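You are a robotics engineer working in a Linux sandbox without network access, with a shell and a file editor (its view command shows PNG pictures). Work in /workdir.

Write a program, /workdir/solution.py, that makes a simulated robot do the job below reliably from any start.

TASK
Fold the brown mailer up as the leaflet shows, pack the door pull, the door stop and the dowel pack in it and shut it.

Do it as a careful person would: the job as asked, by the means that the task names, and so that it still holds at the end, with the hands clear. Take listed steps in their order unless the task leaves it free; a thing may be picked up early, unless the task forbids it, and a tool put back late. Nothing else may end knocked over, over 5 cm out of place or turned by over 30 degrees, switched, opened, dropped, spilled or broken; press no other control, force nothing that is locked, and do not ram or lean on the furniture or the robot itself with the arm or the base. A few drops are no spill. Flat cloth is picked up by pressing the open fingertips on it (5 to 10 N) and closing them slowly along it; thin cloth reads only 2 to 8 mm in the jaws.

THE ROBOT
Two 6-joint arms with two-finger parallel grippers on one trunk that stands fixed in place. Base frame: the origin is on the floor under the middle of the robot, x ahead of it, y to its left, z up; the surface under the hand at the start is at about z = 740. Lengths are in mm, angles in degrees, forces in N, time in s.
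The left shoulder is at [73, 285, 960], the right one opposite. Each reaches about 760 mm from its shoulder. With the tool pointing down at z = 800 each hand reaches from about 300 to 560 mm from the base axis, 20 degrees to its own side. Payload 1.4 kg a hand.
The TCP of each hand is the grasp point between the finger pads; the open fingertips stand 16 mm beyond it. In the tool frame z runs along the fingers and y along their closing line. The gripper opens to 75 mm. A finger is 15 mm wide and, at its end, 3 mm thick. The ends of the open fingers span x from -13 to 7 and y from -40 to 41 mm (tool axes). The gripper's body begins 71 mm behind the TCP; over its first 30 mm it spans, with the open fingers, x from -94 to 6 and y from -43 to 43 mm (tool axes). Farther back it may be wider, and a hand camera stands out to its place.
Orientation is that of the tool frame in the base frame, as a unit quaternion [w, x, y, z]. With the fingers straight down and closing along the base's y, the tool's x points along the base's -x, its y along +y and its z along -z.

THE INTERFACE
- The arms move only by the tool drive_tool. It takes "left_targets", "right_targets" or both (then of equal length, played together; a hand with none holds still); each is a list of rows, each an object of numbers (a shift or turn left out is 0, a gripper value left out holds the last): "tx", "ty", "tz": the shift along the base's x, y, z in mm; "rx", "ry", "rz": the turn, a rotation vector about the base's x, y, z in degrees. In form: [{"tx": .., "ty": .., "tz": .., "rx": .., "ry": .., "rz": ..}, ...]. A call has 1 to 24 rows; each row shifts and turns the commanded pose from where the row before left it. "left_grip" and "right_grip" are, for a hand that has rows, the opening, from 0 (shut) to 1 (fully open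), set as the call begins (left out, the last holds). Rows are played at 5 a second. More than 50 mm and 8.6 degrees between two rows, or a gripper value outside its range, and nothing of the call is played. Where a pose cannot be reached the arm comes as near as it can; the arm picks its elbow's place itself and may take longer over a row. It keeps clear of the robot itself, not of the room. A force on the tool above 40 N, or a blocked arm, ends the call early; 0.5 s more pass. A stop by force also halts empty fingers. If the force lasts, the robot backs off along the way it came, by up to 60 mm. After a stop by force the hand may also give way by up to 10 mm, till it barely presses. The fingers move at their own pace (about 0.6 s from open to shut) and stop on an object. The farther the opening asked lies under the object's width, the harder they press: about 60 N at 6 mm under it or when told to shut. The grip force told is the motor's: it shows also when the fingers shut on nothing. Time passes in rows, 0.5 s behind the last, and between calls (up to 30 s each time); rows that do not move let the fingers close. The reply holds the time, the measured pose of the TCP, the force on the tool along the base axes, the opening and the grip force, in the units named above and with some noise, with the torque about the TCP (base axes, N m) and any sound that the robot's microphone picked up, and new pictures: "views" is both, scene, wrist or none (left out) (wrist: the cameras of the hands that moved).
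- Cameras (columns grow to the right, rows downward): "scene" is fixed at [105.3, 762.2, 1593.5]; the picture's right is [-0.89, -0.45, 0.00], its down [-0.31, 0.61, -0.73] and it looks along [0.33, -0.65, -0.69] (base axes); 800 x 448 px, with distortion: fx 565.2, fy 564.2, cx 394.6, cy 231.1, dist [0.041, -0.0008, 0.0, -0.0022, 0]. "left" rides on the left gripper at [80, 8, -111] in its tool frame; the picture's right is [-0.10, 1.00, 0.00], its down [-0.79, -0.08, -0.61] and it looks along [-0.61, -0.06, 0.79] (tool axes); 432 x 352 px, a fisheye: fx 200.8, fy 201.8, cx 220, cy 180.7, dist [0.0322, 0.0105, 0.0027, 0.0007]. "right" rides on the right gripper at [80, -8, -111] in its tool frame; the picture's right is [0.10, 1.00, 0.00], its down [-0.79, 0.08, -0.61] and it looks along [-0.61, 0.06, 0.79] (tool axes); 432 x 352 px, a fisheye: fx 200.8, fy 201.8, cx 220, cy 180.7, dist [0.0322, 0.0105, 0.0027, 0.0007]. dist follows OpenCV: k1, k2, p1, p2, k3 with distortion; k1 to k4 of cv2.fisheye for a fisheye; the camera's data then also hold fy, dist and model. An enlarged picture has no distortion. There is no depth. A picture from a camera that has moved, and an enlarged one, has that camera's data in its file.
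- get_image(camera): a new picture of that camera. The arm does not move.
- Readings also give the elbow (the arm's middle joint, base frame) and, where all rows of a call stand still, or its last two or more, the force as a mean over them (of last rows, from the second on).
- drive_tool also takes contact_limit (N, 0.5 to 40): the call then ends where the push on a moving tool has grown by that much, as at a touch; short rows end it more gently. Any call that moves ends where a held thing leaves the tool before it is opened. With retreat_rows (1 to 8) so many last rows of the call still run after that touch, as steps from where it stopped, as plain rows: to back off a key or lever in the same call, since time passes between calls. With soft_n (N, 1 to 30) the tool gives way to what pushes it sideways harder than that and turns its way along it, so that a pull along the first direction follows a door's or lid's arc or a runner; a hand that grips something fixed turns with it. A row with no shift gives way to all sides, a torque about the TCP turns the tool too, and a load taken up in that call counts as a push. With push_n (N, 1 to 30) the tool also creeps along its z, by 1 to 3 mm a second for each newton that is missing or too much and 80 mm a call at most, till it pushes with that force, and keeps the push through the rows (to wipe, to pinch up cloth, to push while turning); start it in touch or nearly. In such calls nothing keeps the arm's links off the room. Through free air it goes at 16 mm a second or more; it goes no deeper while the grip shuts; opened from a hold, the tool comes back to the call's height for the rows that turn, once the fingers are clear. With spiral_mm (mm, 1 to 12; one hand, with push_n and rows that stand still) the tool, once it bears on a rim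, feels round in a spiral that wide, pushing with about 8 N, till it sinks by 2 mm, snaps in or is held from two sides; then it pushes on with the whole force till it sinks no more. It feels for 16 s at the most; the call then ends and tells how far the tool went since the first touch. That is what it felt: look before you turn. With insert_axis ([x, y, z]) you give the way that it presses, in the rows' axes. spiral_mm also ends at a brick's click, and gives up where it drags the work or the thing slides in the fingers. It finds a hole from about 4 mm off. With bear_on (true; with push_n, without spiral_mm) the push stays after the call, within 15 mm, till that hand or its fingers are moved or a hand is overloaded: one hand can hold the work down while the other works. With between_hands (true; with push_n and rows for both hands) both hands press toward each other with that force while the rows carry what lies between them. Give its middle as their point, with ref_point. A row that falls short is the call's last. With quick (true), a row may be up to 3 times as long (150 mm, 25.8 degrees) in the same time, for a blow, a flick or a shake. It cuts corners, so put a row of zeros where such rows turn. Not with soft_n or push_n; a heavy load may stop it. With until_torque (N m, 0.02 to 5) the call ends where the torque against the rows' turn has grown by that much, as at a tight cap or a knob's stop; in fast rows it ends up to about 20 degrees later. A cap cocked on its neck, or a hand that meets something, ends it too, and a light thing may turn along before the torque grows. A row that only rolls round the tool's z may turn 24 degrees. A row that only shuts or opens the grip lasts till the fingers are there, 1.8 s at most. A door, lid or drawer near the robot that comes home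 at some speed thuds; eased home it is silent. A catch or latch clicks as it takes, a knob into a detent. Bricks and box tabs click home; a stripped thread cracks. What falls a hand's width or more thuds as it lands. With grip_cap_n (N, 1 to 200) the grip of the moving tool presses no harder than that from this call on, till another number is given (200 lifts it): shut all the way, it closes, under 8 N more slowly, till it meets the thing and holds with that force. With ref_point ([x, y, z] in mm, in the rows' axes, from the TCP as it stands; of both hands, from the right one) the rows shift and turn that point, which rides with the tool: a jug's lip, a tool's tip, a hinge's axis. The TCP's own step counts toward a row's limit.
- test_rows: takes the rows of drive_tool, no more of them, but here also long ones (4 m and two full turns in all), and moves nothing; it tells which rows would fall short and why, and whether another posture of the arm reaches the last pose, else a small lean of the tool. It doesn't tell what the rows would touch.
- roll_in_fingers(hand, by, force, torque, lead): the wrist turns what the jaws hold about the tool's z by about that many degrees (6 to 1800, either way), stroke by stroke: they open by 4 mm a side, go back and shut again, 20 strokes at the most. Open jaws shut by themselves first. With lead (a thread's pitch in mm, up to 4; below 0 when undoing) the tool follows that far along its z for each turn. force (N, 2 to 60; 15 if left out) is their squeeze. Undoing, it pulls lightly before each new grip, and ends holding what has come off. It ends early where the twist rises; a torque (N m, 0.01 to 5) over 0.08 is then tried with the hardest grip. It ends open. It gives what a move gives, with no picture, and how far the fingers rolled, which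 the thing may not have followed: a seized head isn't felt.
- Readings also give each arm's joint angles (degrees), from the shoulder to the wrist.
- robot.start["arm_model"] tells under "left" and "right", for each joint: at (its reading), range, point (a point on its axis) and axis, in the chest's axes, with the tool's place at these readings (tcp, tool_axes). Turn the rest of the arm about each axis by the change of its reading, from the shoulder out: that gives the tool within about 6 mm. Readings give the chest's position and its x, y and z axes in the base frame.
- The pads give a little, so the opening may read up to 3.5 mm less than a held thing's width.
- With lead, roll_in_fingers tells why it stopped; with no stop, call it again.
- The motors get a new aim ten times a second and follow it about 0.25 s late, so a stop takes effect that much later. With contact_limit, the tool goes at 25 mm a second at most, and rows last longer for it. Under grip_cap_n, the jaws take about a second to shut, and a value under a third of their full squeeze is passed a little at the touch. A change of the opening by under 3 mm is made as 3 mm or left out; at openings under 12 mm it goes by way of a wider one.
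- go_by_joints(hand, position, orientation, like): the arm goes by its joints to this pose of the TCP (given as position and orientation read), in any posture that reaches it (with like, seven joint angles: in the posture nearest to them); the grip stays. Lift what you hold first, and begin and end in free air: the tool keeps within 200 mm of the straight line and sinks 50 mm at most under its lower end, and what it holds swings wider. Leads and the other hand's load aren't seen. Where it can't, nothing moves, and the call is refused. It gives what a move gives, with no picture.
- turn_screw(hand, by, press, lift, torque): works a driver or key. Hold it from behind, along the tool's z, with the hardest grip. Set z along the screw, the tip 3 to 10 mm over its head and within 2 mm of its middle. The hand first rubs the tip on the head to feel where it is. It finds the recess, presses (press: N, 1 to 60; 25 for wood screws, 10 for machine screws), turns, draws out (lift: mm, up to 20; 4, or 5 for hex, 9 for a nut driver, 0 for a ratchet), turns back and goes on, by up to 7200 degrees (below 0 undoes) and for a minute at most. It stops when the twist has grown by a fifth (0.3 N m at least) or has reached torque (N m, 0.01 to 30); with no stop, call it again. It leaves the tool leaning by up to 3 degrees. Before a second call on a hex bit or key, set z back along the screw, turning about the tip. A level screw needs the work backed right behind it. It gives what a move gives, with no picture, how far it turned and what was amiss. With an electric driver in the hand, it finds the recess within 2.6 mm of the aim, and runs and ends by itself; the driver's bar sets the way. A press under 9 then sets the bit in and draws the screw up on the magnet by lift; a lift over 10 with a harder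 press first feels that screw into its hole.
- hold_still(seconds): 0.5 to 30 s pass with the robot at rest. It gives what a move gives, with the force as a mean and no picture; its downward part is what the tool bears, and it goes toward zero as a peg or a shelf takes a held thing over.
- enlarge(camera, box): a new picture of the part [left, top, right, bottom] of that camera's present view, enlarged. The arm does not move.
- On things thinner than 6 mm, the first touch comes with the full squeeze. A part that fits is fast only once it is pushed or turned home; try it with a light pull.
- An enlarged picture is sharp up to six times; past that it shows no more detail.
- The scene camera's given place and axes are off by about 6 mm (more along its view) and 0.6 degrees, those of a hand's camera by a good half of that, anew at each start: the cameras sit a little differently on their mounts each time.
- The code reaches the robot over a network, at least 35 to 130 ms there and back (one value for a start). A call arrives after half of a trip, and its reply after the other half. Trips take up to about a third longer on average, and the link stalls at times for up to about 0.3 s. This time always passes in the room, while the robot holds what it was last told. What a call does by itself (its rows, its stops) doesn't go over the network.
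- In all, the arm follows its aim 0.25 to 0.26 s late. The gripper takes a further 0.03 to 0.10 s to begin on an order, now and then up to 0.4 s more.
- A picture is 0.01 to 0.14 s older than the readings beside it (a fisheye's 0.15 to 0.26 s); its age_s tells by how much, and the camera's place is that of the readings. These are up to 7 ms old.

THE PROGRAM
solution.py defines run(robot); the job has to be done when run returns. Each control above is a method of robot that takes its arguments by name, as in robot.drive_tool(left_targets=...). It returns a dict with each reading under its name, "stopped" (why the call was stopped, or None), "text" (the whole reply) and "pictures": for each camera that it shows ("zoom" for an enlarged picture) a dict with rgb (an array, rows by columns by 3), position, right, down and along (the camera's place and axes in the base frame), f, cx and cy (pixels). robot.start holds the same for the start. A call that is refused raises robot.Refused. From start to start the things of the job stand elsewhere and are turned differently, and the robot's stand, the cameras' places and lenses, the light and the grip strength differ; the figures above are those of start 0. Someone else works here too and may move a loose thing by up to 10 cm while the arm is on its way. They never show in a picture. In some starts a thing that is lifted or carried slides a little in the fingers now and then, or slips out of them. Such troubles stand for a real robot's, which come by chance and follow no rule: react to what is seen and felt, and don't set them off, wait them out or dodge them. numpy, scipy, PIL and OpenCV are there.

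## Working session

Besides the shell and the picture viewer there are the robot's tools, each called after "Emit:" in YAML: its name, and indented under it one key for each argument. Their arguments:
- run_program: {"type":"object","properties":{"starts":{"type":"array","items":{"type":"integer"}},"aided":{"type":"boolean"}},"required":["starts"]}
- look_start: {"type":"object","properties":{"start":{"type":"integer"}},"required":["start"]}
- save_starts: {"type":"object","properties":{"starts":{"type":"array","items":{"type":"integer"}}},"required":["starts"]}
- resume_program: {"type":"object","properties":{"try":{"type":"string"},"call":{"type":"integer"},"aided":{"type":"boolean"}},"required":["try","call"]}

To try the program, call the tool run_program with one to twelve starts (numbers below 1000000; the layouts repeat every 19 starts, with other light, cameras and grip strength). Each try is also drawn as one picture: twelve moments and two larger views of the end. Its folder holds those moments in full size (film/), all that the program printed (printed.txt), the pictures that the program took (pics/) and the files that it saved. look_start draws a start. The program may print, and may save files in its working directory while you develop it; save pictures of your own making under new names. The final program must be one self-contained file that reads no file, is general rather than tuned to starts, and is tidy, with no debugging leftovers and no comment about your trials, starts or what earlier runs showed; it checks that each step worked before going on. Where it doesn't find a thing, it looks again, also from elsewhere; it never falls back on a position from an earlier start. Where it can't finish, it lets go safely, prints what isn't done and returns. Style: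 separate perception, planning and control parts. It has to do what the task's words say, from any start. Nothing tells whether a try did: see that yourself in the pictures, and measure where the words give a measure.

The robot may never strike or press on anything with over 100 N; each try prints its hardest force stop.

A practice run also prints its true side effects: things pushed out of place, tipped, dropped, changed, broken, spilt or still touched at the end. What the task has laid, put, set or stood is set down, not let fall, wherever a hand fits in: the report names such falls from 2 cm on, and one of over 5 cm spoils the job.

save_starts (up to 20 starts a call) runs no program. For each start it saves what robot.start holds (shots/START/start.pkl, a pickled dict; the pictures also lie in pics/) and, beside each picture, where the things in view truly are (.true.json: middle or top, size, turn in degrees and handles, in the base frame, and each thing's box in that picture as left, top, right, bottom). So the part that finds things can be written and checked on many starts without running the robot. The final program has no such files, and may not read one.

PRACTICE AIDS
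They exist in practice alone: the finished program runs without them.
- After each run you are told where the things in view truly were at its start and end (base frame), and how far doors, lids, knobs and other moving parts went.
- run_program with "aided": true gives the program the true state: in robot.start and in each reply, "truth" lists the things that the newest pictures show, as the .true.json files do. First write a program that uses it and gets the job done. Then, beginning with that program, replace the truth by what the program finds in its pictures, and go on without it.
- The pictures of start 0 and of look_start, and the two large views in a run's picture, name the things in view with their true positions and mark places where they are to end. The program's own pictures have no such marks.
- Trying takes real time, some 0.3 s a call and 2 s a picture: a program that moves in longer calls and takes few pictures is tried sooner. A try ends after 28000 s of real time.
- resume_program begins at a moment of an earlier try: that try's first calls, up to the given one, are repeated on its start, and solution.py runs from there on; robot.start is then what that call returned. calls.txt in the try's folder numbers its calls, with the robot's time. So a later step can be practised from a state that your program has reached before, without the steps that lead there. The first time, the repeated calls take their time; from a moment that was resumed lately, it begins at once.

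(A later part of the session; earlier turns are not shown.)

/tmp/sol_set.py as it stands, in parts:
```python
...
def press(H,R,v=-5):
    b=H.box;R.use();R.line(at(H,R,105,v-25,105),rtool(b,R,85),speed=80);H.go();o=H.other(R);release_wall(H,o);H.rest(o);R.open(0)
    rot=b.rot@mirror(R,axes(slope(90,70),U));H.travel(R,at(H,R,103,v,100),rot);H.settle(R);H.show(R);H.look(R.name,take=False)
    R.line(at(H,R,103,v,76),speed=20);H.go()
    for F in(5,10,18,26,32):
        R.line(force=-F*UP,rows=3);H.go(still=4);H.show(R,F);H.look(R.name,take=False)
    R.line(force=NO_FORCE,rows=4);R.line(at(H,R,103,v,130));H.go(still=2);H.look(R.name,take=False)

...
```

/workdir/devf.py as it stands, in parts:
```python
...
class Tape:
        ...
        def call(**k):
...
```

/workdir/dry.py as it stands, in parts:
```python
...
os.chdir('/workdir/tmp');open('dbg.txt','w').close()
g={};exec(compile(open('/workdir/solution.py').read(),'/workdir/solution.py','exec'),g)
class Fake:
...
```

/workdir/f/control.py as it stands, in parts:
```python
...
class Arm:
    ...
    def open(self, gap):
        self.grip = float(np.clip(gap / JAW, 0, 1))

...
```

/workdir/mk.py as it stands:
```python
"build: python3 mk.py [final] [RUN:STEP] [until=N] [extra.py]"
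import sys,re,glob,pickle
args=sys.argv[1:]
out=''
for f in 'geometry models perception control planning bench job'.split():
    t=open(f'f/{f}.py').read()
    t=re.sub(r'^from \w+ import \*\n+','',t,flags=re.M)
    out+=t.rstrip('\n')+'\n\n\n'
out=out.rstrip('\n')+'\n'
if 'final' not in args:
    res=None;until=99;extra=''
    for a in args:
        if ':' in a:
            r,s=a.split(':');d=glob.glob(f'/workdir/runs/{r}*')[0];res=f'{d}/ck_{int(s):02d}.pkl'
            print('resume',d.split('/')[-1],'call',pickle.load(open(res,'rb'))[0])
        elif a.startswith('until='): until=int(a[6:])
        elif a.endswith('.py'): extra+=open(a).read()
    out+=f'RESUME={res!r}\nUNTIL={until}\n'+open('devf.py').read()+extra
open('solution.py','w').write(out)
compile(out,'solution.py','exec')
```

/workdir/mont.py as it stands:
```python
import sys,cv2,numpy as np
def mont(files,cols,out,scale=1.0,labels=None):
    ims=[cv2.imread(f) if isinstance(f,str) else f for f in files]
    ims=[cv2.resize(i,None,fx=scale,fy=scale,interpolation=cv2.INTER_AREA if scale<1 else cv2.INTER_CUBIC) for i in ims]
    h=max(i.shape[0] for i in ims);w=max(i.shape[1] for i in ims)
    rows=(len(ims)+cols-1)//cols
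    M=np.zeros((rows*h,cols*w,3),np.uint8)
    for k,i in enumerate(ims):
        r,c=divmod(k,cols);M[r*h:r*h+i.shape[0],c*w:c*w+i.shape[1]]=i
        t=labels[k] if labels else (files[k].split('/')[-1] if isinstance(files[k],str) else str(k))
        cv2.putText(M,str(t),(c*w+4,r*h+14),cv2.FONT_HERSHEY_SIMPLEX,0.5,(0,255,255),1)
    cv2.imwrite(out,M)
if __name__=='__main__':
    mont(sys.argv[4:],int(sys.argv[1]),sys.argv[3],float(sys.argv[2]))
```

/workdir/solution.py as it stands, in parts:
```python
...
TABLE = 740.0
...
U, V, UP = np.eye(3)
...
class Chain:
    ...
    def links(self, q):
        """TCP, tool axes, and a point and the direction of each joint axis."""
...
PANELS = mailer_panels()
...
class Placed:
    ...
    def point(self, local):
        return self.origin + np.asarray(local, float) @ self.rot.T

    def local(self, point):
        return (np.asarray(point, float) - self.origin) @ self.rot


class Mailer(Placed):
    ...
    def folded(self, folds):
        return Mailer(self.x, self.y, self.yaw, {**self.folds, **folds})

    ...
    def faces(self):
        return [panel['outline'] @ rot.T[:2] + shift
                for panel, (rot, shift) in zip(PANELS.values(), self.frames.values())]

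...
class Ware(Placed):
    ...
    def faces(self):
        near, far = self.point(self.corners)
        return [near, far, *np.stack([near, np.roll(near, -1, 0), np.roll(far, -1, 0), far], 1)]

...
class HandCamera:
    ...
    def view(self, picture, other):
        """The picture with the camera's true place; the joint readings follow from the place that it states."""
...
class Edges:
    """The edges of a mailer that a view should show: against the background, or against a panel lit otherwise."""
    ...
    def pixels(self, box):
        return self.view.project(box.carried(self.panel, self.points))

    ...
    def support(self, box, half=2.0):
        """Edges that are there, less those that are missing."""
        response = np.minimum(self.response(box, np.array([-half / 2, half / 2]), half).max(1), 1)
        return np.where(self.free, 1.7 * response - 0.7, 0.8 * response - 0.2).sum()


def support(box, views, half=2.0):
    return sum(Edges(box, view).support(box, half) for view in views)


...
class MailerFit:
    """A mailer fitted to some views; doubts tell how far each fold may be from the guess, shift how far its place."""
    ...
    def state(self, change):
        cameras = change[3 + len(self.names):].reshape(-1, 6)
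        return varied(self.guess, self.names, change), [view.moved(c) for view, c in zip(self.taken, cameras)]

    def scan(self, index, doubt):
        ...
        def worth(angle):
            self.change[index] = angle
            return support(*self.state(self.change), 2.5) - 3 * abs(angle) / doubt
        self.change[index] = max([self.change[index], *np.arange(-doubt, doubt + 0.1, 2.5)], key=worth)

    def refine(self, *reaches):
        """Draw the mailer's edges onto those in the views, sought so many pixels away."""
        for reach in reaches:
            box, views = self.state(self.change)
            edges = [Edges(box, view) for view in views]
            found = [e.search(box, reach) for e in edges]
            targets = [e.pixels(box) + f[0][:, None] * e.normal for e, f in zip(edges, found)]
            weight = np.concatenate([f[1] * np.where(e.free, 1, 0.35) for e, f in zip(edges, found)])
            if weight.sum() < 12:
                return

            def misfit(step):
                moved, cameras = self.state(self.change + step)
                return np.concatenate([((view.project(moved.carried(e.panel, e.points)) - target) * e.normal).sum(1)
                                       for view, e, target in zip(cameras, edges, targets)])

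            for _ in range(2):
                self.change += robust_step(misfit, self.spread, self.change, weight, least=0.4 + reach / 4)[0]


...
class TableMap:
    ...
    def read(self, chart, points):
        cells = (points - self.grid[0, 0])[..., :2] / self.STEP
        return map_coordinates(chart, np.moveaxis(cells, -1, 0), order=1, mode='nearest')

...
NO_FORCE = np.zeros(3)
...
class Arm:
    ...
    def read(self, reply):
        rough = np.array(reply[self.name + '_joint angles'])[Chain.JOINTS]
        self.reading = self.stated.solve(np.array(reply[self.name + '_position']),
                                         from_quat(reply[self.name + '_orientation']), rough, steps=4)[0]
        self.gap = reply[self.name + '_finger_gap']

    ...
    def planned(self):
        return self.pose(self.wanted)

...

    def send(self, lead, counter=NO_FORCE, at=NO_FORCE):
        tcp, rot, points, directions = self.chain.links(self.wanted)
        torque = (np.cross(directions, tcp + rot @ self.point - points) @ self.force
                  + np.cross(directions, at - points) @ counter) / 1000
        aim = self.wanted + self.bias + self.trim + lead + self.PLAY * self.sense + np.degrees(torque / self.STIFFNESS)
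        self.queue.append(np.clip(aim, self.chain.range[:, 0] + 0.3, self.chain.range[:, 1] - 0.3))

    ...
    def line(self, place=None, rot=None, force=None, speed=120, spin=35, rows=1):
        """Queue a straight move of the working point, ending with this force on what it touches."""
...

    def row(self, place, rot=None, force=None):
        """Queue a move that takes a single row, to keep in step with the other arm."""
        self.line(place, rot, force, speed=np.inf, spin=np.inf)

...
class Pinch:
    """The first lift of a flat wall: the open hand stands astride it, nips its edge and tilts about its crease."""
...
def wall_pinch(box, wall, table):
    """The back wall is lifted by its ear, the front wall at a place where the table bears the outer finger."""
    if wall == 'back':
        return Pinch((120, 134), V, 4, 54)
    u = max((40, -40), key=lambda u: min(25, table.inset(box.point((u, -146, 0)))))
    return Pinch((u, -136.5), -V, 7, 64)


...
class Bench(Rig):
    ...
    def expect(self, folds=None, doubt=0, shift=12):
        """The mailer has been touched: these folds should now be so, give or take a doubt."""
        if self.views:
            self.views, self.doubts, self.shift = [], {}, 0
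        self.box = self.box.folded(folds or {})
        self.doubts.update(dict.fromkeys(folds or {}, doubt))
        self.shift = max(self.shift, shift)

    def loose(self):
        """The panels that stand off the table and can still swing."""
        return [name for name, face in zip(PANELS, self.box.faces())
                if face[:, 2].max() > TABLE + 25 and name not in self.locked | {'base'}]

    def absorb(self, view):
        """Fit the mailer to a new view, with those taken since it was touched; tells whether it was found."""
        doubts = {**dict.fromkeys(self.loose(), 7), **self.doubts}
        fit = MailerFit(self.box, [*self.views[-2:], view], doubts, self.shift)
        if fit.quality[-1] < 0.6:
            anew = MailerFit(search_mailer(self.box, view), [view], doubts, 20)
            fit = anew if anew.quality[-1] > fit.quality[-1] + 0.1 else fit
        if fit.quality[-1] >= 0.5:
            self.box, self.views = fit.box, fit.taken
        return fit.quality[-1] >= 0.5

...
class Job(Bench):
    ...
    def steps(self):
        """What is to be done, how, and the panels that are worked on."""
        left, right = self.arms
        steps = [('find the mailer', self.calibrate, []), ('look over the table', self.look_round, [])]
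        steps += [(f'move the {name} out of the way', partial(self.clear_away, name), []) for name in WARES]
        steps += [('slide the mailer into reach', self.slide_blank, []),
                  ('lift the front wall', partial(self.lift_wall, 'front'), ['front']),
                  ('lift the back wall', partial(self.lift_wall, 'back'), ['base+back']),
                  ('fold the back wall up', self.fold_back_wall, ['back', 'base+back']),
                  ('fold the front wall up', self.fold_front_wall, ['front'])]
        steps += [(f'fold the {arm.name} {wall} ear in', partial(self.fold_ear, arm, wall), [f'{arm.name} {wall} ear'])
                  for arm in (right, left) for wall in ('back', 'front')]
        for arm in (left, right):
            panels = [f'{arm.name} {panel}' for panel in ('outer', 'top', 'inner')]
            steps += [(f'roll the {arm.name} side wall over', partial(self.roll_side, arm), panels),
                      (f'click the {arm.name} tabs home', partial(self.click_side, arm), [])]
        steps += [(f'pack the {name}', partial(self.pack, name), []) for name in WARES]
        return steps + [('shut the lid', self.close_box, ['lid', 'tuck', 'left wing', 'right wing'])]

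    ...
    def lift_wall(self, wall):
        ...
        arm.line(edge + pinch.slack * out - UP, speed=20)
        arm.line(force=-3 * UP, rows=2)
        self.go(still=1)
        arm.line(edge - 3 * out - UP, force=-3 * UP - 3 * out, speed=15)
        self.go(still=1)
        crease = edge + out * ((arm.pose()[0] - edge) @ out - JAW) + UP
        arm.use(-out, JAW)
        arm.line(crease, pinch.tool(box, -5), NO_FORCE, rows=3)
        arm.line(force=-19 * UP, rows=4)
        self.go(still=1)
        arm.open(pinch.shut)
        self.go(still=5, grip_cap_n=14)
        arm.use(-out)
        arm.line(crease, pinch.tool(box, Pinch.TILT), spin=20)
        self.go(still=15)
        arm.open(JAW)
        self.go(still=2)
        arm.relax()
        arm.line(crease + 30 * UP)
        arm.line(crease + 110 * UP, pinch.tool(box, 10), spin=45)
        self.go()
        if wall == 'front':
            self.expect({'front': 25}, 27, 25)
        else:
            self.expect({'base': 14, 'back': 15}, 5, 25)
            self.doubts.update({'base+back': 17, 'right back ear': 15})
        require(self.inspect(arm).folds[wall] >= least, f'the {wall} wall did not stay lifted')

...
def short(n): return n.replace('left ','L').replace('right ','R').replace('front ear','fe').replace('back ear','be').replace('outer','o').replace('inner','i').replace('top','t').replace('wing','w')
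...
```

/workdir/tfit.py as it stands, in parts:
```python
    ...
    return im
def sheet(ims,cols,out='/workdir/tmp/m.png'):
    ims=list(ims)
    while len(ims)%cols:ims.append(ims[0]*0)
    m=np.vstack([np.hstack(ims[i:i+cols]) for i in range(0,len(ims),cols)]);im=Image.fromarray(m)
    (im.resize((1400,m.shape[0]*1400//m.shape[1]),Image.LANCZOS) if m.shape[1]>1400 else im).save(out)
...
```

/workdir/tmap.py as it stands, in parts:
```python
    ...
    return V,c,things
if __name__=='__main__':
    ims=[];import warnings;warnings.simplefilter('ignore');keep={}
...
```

```bash
cd /workdir; cat > tp.py <<'EOF'
import pickle,glob
def tape(n):
    f=open(sorted(glob.glob(f'/workdir/runs/{n}*/tape.pkl'))[0],'rb');st=pickle.load(f);L=[]
    while True:
        try:L.append(pickle.load(f))
        except EOFError:return st,L
def calls(n):
    st,L=tape(n);return {(c[3] if len(c)>3 else i+1):c[:3] for i,c in enumerate(L)}
EOF
cat > pv.py <<'EOF'
"montage of the pictures of given calls: python3 pv.py RUN cols scale call..."
import sys,cv2
from tp import calls
from mont import mont
L=calls(sys.argv[1]);ims=[];lab=[]
for n in sys.argv[4:]:
    for k,p in L[int(n)][2]['pictures'].items():ims.append(p['rgb'][...,::-1].copy());lab.append(f'{n} {k}')
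mont(ims,int(sys.argv[2]),'tmp/m.png',float(sys.argv[3]),lab)
EOF
cat > rc.py <<'EOF'
"readings of calls: python3 rc.py RUN first last [hand]"
import sys,numpy as np
from tp import calls
np.set_printoptions(precision=1,suppress=True,linewidth=200)
L=calls(sys.argv[1])
for n in range(int(sys.argv[2]),int(sys.argv[3])+1):
    name,k,r=L[n]
    if isinstance(r,str):print(n,name,r);continue
    s=f"{n} {name[:5]} t={r.get('t',0):.1f}"
    for h in sys.argv[4:] or ('left','right'):
        if h+'_position' in r and (h+'_targets' in k or len(sys.argv)>4):
            s+=f" {h[0]}[{len(k.get(h+'_targets',[]))}] {np.array(r[h+'_position'])} F{np.array(r[h+'_wrist_force'])} gap {r[h+'_finger_gap']} g{r[h+'_gripper_force']}"
    print(s)
EOF
python3 rc.py 086 92 117 right
```

```text
92 drive t=198.4 r[6] [283.    6.6 773.9] F[0.7 0.3 0.5] gap 75.0 g0.1
93 drive t=199.6 r[3] [282.5   6.5 775.4] F[-1.1 -2.7  0.8] gap 75.0 g0.1
94 drive t=201.4 r[6] [282.1   6.7 764.8] F[1.2 0.6 8.1] gap 74.8 g0.1
95 drive t=203.0 r[5] [290.3   1.2 765.1] F[-1.9  4.2  3.8] gap 75.0 g0.2
96 drive t=205.2 r[8] [286.9   2.2 757.6] F[ 1.8 -2.  24.3] gap 74.6 g0.1
97 drive t=211.8 r[6] [286.3   2.9 757.4] F[ 0.4 -1.2 24.5] gap 70.1 g9.9
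98 drive t=217.2 r[24] [313.4 -24.3 776. ] F[-4.4  0.4 20. ] gap 68.9 g12.5
99 drive t=219.5 r[8] [313.4 -24.4 776.1] F[-3.7  0.  20.6] gap 68.9 g12.1
100 drive t=220.9 r[3] [312.9 -23.8 778. ] F[-3.5 -0.9 20.2] gap 73.3 g0.1
101 drive t=223.9 r[12] [292.1   0.3 878.6] F[ 0.3 -1.  -0.2] gap 74.9 g0.0
102 drive t=226.5 r[10] [363.3 -64.3 975.3] F[-0.3 -0.1 -1.6] gap 74.9 g0.0
103 get_i t=0.0
104 drive t=229.9 r[12] [ 391.8 -193.5  820.8] F[0.1 1.1 0.8] gap 74.9 g0.0
105 get_i t=0.0
106 drive t=232.3 r[6] [ 393.2 -197.6  770.8] F[-0.8  0.4  1.4] gap 74.9 g0.0
107 drive t=233.5 r[3] [ 393.3 -199.9  772.5] F[-1.2 -0.7 -0.3] gap 74.9 g0.2
108 drive t=234.7 r[3] [ 395.3 -199.7  774.7] F[-1.4  0.1 -2.3] gap 74.9 g0.0
109 drive t=236.5 r[6] [ 392.  -200.9  760. ] F[-0.6  1.5  6.1] gap 74.8 g0.1
110 drive t=237.9 r[4] [ 387.3 -194.7  761.1] F[ 4.2 -2.2  2.9] gap 75.0 g0.2
111 drive t=240.1 r[8] [ 388.3 -195.5  755.6] F[-2.6  2.4 16.2] gap 74.5 g0.0
112 drive t=246.7 r[6] [ 388.6 -195.7  755.6] F[ 0.3  0.8 17. ] gap 71.9 g12.1
113 drive t=252.1 r[24] [ 357.9 -164.   776.9] F[ 0.9 -3.9 16.8] gap 53.2 g0.1
114 drive t=254.3 r[8] [ 357.8 -164.   776.9] F[ 2.6 -3.6 17.3] gap 53.2 g0.0
115 drive t=255.7 r[3] [ 360.4 -165.5  785.9] F[ 0.8 -3.  19.5] gap 73.4 g0.0
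116 drive t=258.9 r[13] [ 385.2 -189.5  877.1] F[-2.4 -1.1 -0.1] gap 75.0 g0.0
117 drive t=262.0 r[12] [357.4 -62.7 970.7] F[-3.2 -3.  -2. ] gap 75.0 g0.0
```

```bash
cd /workdir; cat y1.py | cut -c1-330; python3 rc.py 083 1 75 right | grep -v get_i | sed -n '22,60p'
```

```text
BACK=[(17,65,272,24,.5,0),(42,65,272,13,1,0),(63,65,189,9,1.2,0),(85,65,150,8,2,0),(110,60,118,7,2.5,0),(142,55,116,4,4,0),(160,55,116,4,4,0)]
BACKH=[(a,axes(f,c)) for a,f,c in[(17,(-.9,-.1,-.42),(0,-1,.1)),(45,(-.9,-.25,-.3),(0,-.7,.7)),(70,(-.8,-.45,-.35),(0,-.9,.45)),(110,(-.5,-.5,-.7),(0,-1,-.1)),(160,(-.2,-.1,-1),(0,-1,0))]]
FRONT=[(22,-45,-122,12,0,0),(70,-45,-120,6,2,0),(142,-45,-117,3,4,0)]
FRONTH=[(24,axes(slope(68,44),U)),(70,axes(slope(64,48),U)),(145,axes(slope(55,56),(1,-.6,0)))]
def dwell(H,s=8):H.note(H.robot.hold_still(seconds=s))
def part1(robot):
    H=Dev(robot);L,R=H.arms
    H.calibrate();H.tie();H.look('scene',take=False)
    H.pinch(R,np.array([50,-64,3]),-V,U,60);H.look('right')
    H.pinch(R,np.array([118,62.5,3]),V,U,60,shut=.72);H.look("right",take=False)
    H.box=b=H.box.folded({'back':18,'front':50})
    R.use();R.open(0);p,r,f=H.pushing('back',BACK,BACKH,17);H.travel(R,p+120*UP+b.rot@U*70,r);H.go(grip_cap_n=200)
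    H.hold(L,(-8,-32,3),hand(108,45,100),height=130,force=14);H.show(L);H.look('right');b=H.box
    p,r,f=H.pushing('back',BACK,BACKH,17);R.line(p+b.rot@U*70);R.line(p,speed=60)
    for a,c in((17,92),(92,127)):H.sweep(R,'back',BACK,BACKH,a,c);H.go(still=1);H.show(R,c);H.look('right',take=False)
    L.line(force=NO_FORCE,rows=3);p,r=L.planned();L.line(p+b.rot@[10,-45,55],speed=80);H.go();H.box=b.folded({'back':128,'front':30});p,r,f=H.pushing('front',FRONT,FRONTH,22);H.travel(L,p+b.rot@[-40,-110,50],r);H.go();H.show(R);H.look('left',take=False)
    for a,F in((135,3),(143,7),(150,14),(158,22)):
        p,r,f=H.pushing('back',BACK,BACKH,a);R.line(p,r,F*unit(unit(f)-2*UP),rows=3)
    H.go(still=1);H.show(R);H.look('left',take=False);dwell(H,7);H.show(R);H.look('left',take=False)
    R.line(*H.pushing('back',BACK,BACKH,140),rows=4)
    H.sweep(R,'back',BACK[-3:],BACKH,140,70,False);R.line(R.planned()[0]+b.rot@[120,40,60],force=NO_FORCE);H.go();H.expect(back=90);H.look('right');H.look('left')
    p,r,f=H.pushing('front',FRONT,FRONTH,22);H.travel(L,p+H.box.rot@[-15,-35,0],r);H.go()
    R.use();R.open(0);H.travel(R,H.box.point((55,-5,70)),H.box.rot@hand(165,76,-15));R.line(H.box.point((38,26,15)),speed=70);R.line(H.box.point((38,26,3)),speed=20);R.line(force=-15*UP,rows=4);H.go();H.show(R);H.look('right')
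    p,r,f=H.pushing('front',FRONT,FRONTH,22);L.line(p,speed=50)
    H.sweep(L,'front',FRONT,FRONTH,22,149);H.go(still=1);H.show(L)
    dwell(H,7);H.look('left',take=False)
    H.sweep(L,'front',FRONT,FRONTH,149,70,False);L.line(L.planned()[0]+H.box.rot@[-20,-30,70],force=NO_FORCE);H.go();H.expect(front=83);H.look('left');R.line(force=NO_FORCE,rows=3);R.line(H.box.point((45,10,40)));R.line(H.box.point((70,-25,105)));H.go();H.look('right')
    return H
39 drive t=87.4 r[11] [ 400.5 -128.1  869.8] F[ 3.6  0.6 -0.4] gap 75.0 g0.0
41 drive t=90.3 r[10] [309.8 -85.7 933.2] F[2.5 0.9 0.8] gap 75.0 g0.0
43 drive t=93.2 r[10] [332.3  16.8 869.3] F[-1.7 -2.7 -0.7] gap 75.0 g0.0
45 drive t=98.2 r[19] [ 248.1 -468.1  975.2] F[ 2.6 -2.   0.4] gap 75.0 g0.0
47 drive t=104.4 r[20] [282.4  -4.  833.3] F[-1.2 -2.3  0.2] gap 75.0 g0.0
48 drive t=106.5 r[7] [279.7  -7.  768.9] F[ 0.7 -0.9  1. ] gap 75.0 g0.0
49 drive t=107.6 r[3] [282.1  -9.  769.9] F[-0.1  0.1 -2. ] gap 75.0 g0.0
50 drive t=108.8 r[3] [281.9  -8.6 771.4] F[-1.1 -0.1 -1.7] gap 75.0 g0.0
51 drive t=111.0 r[8] [278.2  -7.  757. ] F[ 0.2 -2.5 26.5] gap 74.6 g0.1
52 drive t=117.7 r[6] [277.9  -6.6 757. ] F[ 1.5 -2.  27. ] gap 71.3 g9.4
53 drive t=121.9 r[18] [304.7 -33.7 775.5] F[-3.7  0.7 22. ] gap 68.9 g12.9
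55 drive t=123.4 r[3] [304.5 -33.  777.3] F[-3.1  0.1 21.7] gap 73.2 g0.0
56 drive t=126.6 r[13] [282.9 -11.  880. ] F[-0.2 -0.3 -1.4] gap 74.9 g0.1
58 drive t=129.4 r[9] [ 392.7 -197.1  829.4] F[0.3 0.1 1.6] gap 74.9 g0.1
59 drive t=131.4 r[7] [ 391.3 -197.9  769.1] F[0.5 0.7 0. ] gap 74.9 g0.1
60 drive t=132.6 r[3] [ 394.1 -196.2  769.4] F[-2.4 -0.2  0.7] gap 74.9 g0.1
61 drive t=134.8 r[8] [ 392.6 -196.9  755.2] F[-4.5  4.  24. ] gap 74.2 g0.0
62 drive t=141.4 r[6] [ 396.7 -199.6  754.7] F[-0.5  1.6 24.4] gap 60.3 g12.1
63 drive t=145.7 r[18] [ 364.5 -166.8  784.7] F[-0.1 -5.1 25.1] gap 60.1 g11.7
65 drive t=147.2 r[3] [ 363.8 -165.   784.9] F[ 0.9 -2.7 25.4] gap 73.0 g0.1
66 drive t=150.6 r[14] [ 383.3 -187.8  876.5] F[-3.9 -1.  -0.8] gap 75.0 g0.1
68 drive t=167.1 r[23] [ 498.3 -336.   903. ] F[-2.1  1.5  0.4] gap 0.0 g40.3
69 drive t=172.8 r[0] [ 498.9 -336.5  903.7] F[-1.4  1.2 -0.3] gap 0.0 g39.0
70 drive t=178.2 r[0] [ 499.2 -336.9  903.8] F[-1.5  2.3  1. ] gap 0.0 g39.5
71 drive t=179.2 r[0] [ 499.3 -337.   903.8] F[-1.7  0.  -0.4] gap 0.0 g39.7
73 drive t=184.8 r[24] [ 428.7 -171.9  845.3] F[-0.4 -1.1  0.2] gap 0.0 g39.9
74 drive t=186.4 r[5] [ 402.8 -146.4  825.7] F[ 2.  -1.3 -1.9] gap 0.0 g40.4
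```

```bash
cd /workdir; python3 rc.py 086 131 141 right;  python3 rc.py 086 155 167 right; sed -n 1,15p steps.py
```

```text
131 drive t=285.1 r[6] [ 392.6 -197.   770.3] F[0.2 0.4 1.8] gap 75.0 g0.0
132 drive t=286.3 r[3] [ 396.1 -198.8  774.2] F[ 0.7  0.6 -1.1] gap 75.0 g0.0
133 drive t=288.1 r[6] [ 394.4 -199.6  762.8] F[0.2 1.2 5.5] gap 74.9 g0.0
134 drive t=289.5 r[4] [ 389.2 -193.1  763.3] F[ 3.5 -0.9  3.7] gap 75.0 g0.0
135 drive t=291.7 r[8] [ 390.8 -194.9  757.7] F[-2.3  3.6 18.5] gap 74.5 g0.0
136 drive t=294.7 r[6] [ 392.8 -196.1  756.3] F[-1.4  0.1 17. ] gap 54.9 g9.2
137 drive t=300.1 r[24] [ 363.9 -166.9  776.3] F[ 6.5 -6.5 16.8] gap 51.7 g0.0
138 drive t=302.4 r[8] [ 363.8 -166.9  776.3] F[ 5.7 -7.2 16.8] gap 51.7 g0.1
139 drive t=303.7 r[3] [ 366.3 -168.3  785.4] F[ 5.4 -5.3 18.9] gap 72.8 g0.0
140 drive t=306.9 r[13] [ 381.1 -182.5  874.6] F[-2.9 -0.8  0.1] gap 74.7 g0.2
141 drive t=310.0 r[12] [359.4 -61.9 972. ] F[-3.6 -2.9 -1.8] gap 74.7 g0.0
155 drive t=332.8 r[6] [ 383.2 -187.9  771.1] F[-0.1  1.1  1.2] gap 74.7 g0.0
156 drive t=334.0 r[3] [ 382.  -190.   770.6] F[ 2.   1.1 -1.1] gap 74.7 g0.1
157 drive t=335.2 r[3] [ 383.1 -189.8  773.1] F[-0.5 -0.1 -1.8] gap 74.7 g0.1
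158 drive t=336.4 r[3] [ 385.4 -188.9  775.9] F[ 1.9  1.1 -0.3] gap 74.7 g0.1
159 drive t=338.2 r[6] [ 383.  -189.9  762.9] F[-0.3  0.3  5.8] gap 74.5 g0.1
160 drive t=339.6 r[4] [ 377.2 -183.1  763.8] F[4.2 0.1 4. ] gap 74.8 g0.8
161 drive t=341.9 r[8] [ 380.5 -183.9  755.7] F[-0.8  0.4 15.2] gap 74.4 g0.0
162 drive t=348.5 r[6] [ 380.5 -183.7  755.7] F[-0.7 -0.4 16.8] gap 68.8 g11.6
163 drive t=353.9 r[24] [ 352.3 -152.6  782.5] F[ 2.8 -4.1 20.1] gap 66.1 g15.0
164 drive t=356.1 r[8] [ 352.3 -152.6  782.5] F[ 2.3 -4.4 19.8] gap 66.1 g14.2
165 drive t=357.7 r[3] [ 353.  -152.6  785.8] F[ 1.8 -2.6 19.2] gap 73.4 g0.1
166 drive t=360.9 r[13] [ 373.9 -177.1  876.1] F[-3.2 -1.4 -0.1] gap 75.0 g0.1
167 drive t=364.0 r[12] [357.7 -52.1 970.7] F[-3.7 -3.9 -2.6] gap 75.0 g0.1
from base import *
U, V = np.array([1.0, 0, 0]), np.array([0, 1.0, 0])


def hand(azimuth, dip, roll=0):
    return leaning(azimuth, 90 - dip, roll)


def blend(keys, at):
    """Tool axes between keys of (parameter, tool axes)."""
    rotations = Rotation.from_matrix([key[1] for key in keys])
    return Slerp([key[0] for key in keys], rotations)(np.clip(at, keys[0][0], keys[-1][0])).as_matrix()


class Folder(Bench):
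```

```bash
cd /workdir; python3 - <<'EOF'
import re
def sub(f,a,b,n=1):
    t=open(f).read();assert t.count(a)>=1,(f,a);assert n==0 or t.count(a)==n,(f,a,t.count(a));open(f,'w').write(t.replace(a,b))
open('ed.py','w').write('''def sub(f,a,b,n=1):
    f='/workdir/f/'+f+'.py' if '.' not in f else f
    t=open(f).read();assert t.count(a)>=1,('missing',f,a);assert n==0 or t.count(a)==n,(f,a,t.count(a));open(f,'w').write(t.replace(a,b))
''')
from ed import sub
sub('control','''    def send(self, lead, counter=NO_FORCE, at=NO_FORCE):
        tcp, rot, points, directions = self.chain.links(self.wanted)
        torque = (np.cross(directions, tcp + rot @ self.point - points) @ self.force
                  + np.cross(directions, at - points) @ counter) / 1000
''','''    def torque(self, force, at):
        """What the joints must give for a force at some point."""
        _, _, points, directions = self.chain.links(self.wanted)
        return np.cross(directions, at - points) @ force / 1000

    def send(self, lead, counter=NO_FORCE, at=NO_FORCE):
        torque = self.torque(self.force, self.planned()[0]) + self.torque(counter, at)
''')
sub('control','''    def row(self, place''','''    def press(self, force, rows=4):
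        """Queue a push from where the arm stands, with enough in hand for the friction of the joints."""
        needed = np.degrees(self.torque(force, self.planned()[0]) / self.STIFFNESS) / self.FRICTION
        self.sense, self.farthest = np.where(np.abs(needed) > 0.7, np.sign(needed), self.sense), self.wanted
        self.line(force=force, rows=rows)

    def row(self, place''')
sub('job','''        arm.line(force=-19 * UP, rows=4)
''','''        arm.press(-24 * UP)
''')
sub('job','grip_cap_n=14)','grip_cap_n=12)')
sub('job','''            self.expect({'base': 14, 'back': 15}, 5, 25)
            self.doubts.update({'base+back': 17, 'right back ear': 15})
''','''            self.expect({'base': 0, 'back': 0}, 0, 25)
            self.doubts.update({'back': 35, 'base+back': 35, 'right back ear': 15})
''')
sub('job',"partial(self.lift_wall, 'back'), ['base+back'])","partial(self.lift_wall, 'back'), ['back', 'base+back'])")
sub('bench',"doubts = {**dict.fromkeys(self.loose(), 7), **self.doubts}","doubts = {**dict.fromkeys(self.loose(), 7), **{name: doubt for name, doubt in self.doubts.items() if doubt}}")
sub('perception','''            return support(*self.state(self.change), 2.5) - 3 * abs(angle) / doubt
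''','''            box, views = self.state(self.change)
            sunk = max(0, TABLE - 4 - min(face[:, 2].min() for face in box.faces()))
            return support(box, views, 2.5) - 3 * abs(angle) / doubt - sunk / 2
''')
sub('planning',"Pinch((120, 134), V, 4, 54)","Pinch((120, 134), V, 4, 50)")
EOF
cat > tab.py <<'EOF'
"offline refit: python3 tab.py RUN call [name=guess:doubt ...]"
import sys,glob,pickle,os,time
g={'__name__':'x'};exec(compile(open('/workdir/solution.py').read(),'s','exec'),g);globals().update({k:v for k,v in g.items() if k!='__name__'})
def load(run,call): return pickle.load(open(sorted(glob.glob(f'/workdir/runs/{run}*/ab_{int(call):04d}.pkl'))[0],'rb'))
def draw(box,view,out,scale=2):
    im=cv2.resize(view.picture['rgb'][...,::-1],None,fx=scale,fy=scale,interpolation=cv2.INTER_CUBIC)
    e=Edges(box,view)
    for p,f in zip(e.pixels(box),e.free):cv2.circle(im,(int((p[0]+.5)*scale),int((p[1]+.5)*scale)),1,(0,0,255) if f else (255,0,0),-1)
    if out:cv2.imwrite(out,im)
    return im
if __name__=='__main__':
    box,views,doubts,shift,(tb,F)=load(*sys.argv[1:3])
    for a in sys.argv[3:]:
        k,v=a.split('=');gs,d=v.split(':');k=k.replace('_',' ');doubts[k]=float(d)
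        if gs:box=box.folded({k:float(gs)})
    doubts={k:v for k,v in doubts.items() if v}
    t=time.time();fit=MailerFit(box,views,doubts,shift);e=fit.box
    print(doubts,fit.quality,round(time.time()-t,2));print(' '.join(f'{short(k)}={e.folds[k]:.0f}({F.get(k,-99):.0f})' for k in PANELS if abs(e.folds[k])>4 or abs(F.get(k,0))>4),tb and tb.local(e.origin))
    draw(e,fit.views[-1],'/workdir/tmp/m.png')
EOF
python3 mk.py; for c in 118 168; do python3 tab.py 086 $c base=0:0 back=0:35 base+back=:35; done
```

```text
{'front': 7, 'right front ear': 7, 'right outer': 7, 'right top': 7, 'right inner': 7, 'left front ear': 7, 'left outer': 7, 'left top': 7, 'left inner': 7, 'back': 35.0, 'base+back': 35.0, 'right back ear': 15} [np.float64(0.9864864864864865)] 0.73
base=5(-99) front=31(32) back=5(4) [-3.6  1.3  0. ]
{'front': 7, 'right front ear': 7, 'right outer': 7, 'right top': 7, 'right inner': 7, 'left front ear': 7, 'left outer': 7, 'left top': 7, 'left inner': 7, 'back': 35.0, 'base+back': 35.0, 'right back ear': 15} [np.float64(0.9680365296803652)] 0.71
front=30(32) back=26(24) [-3.3  1.5  0. ]
```

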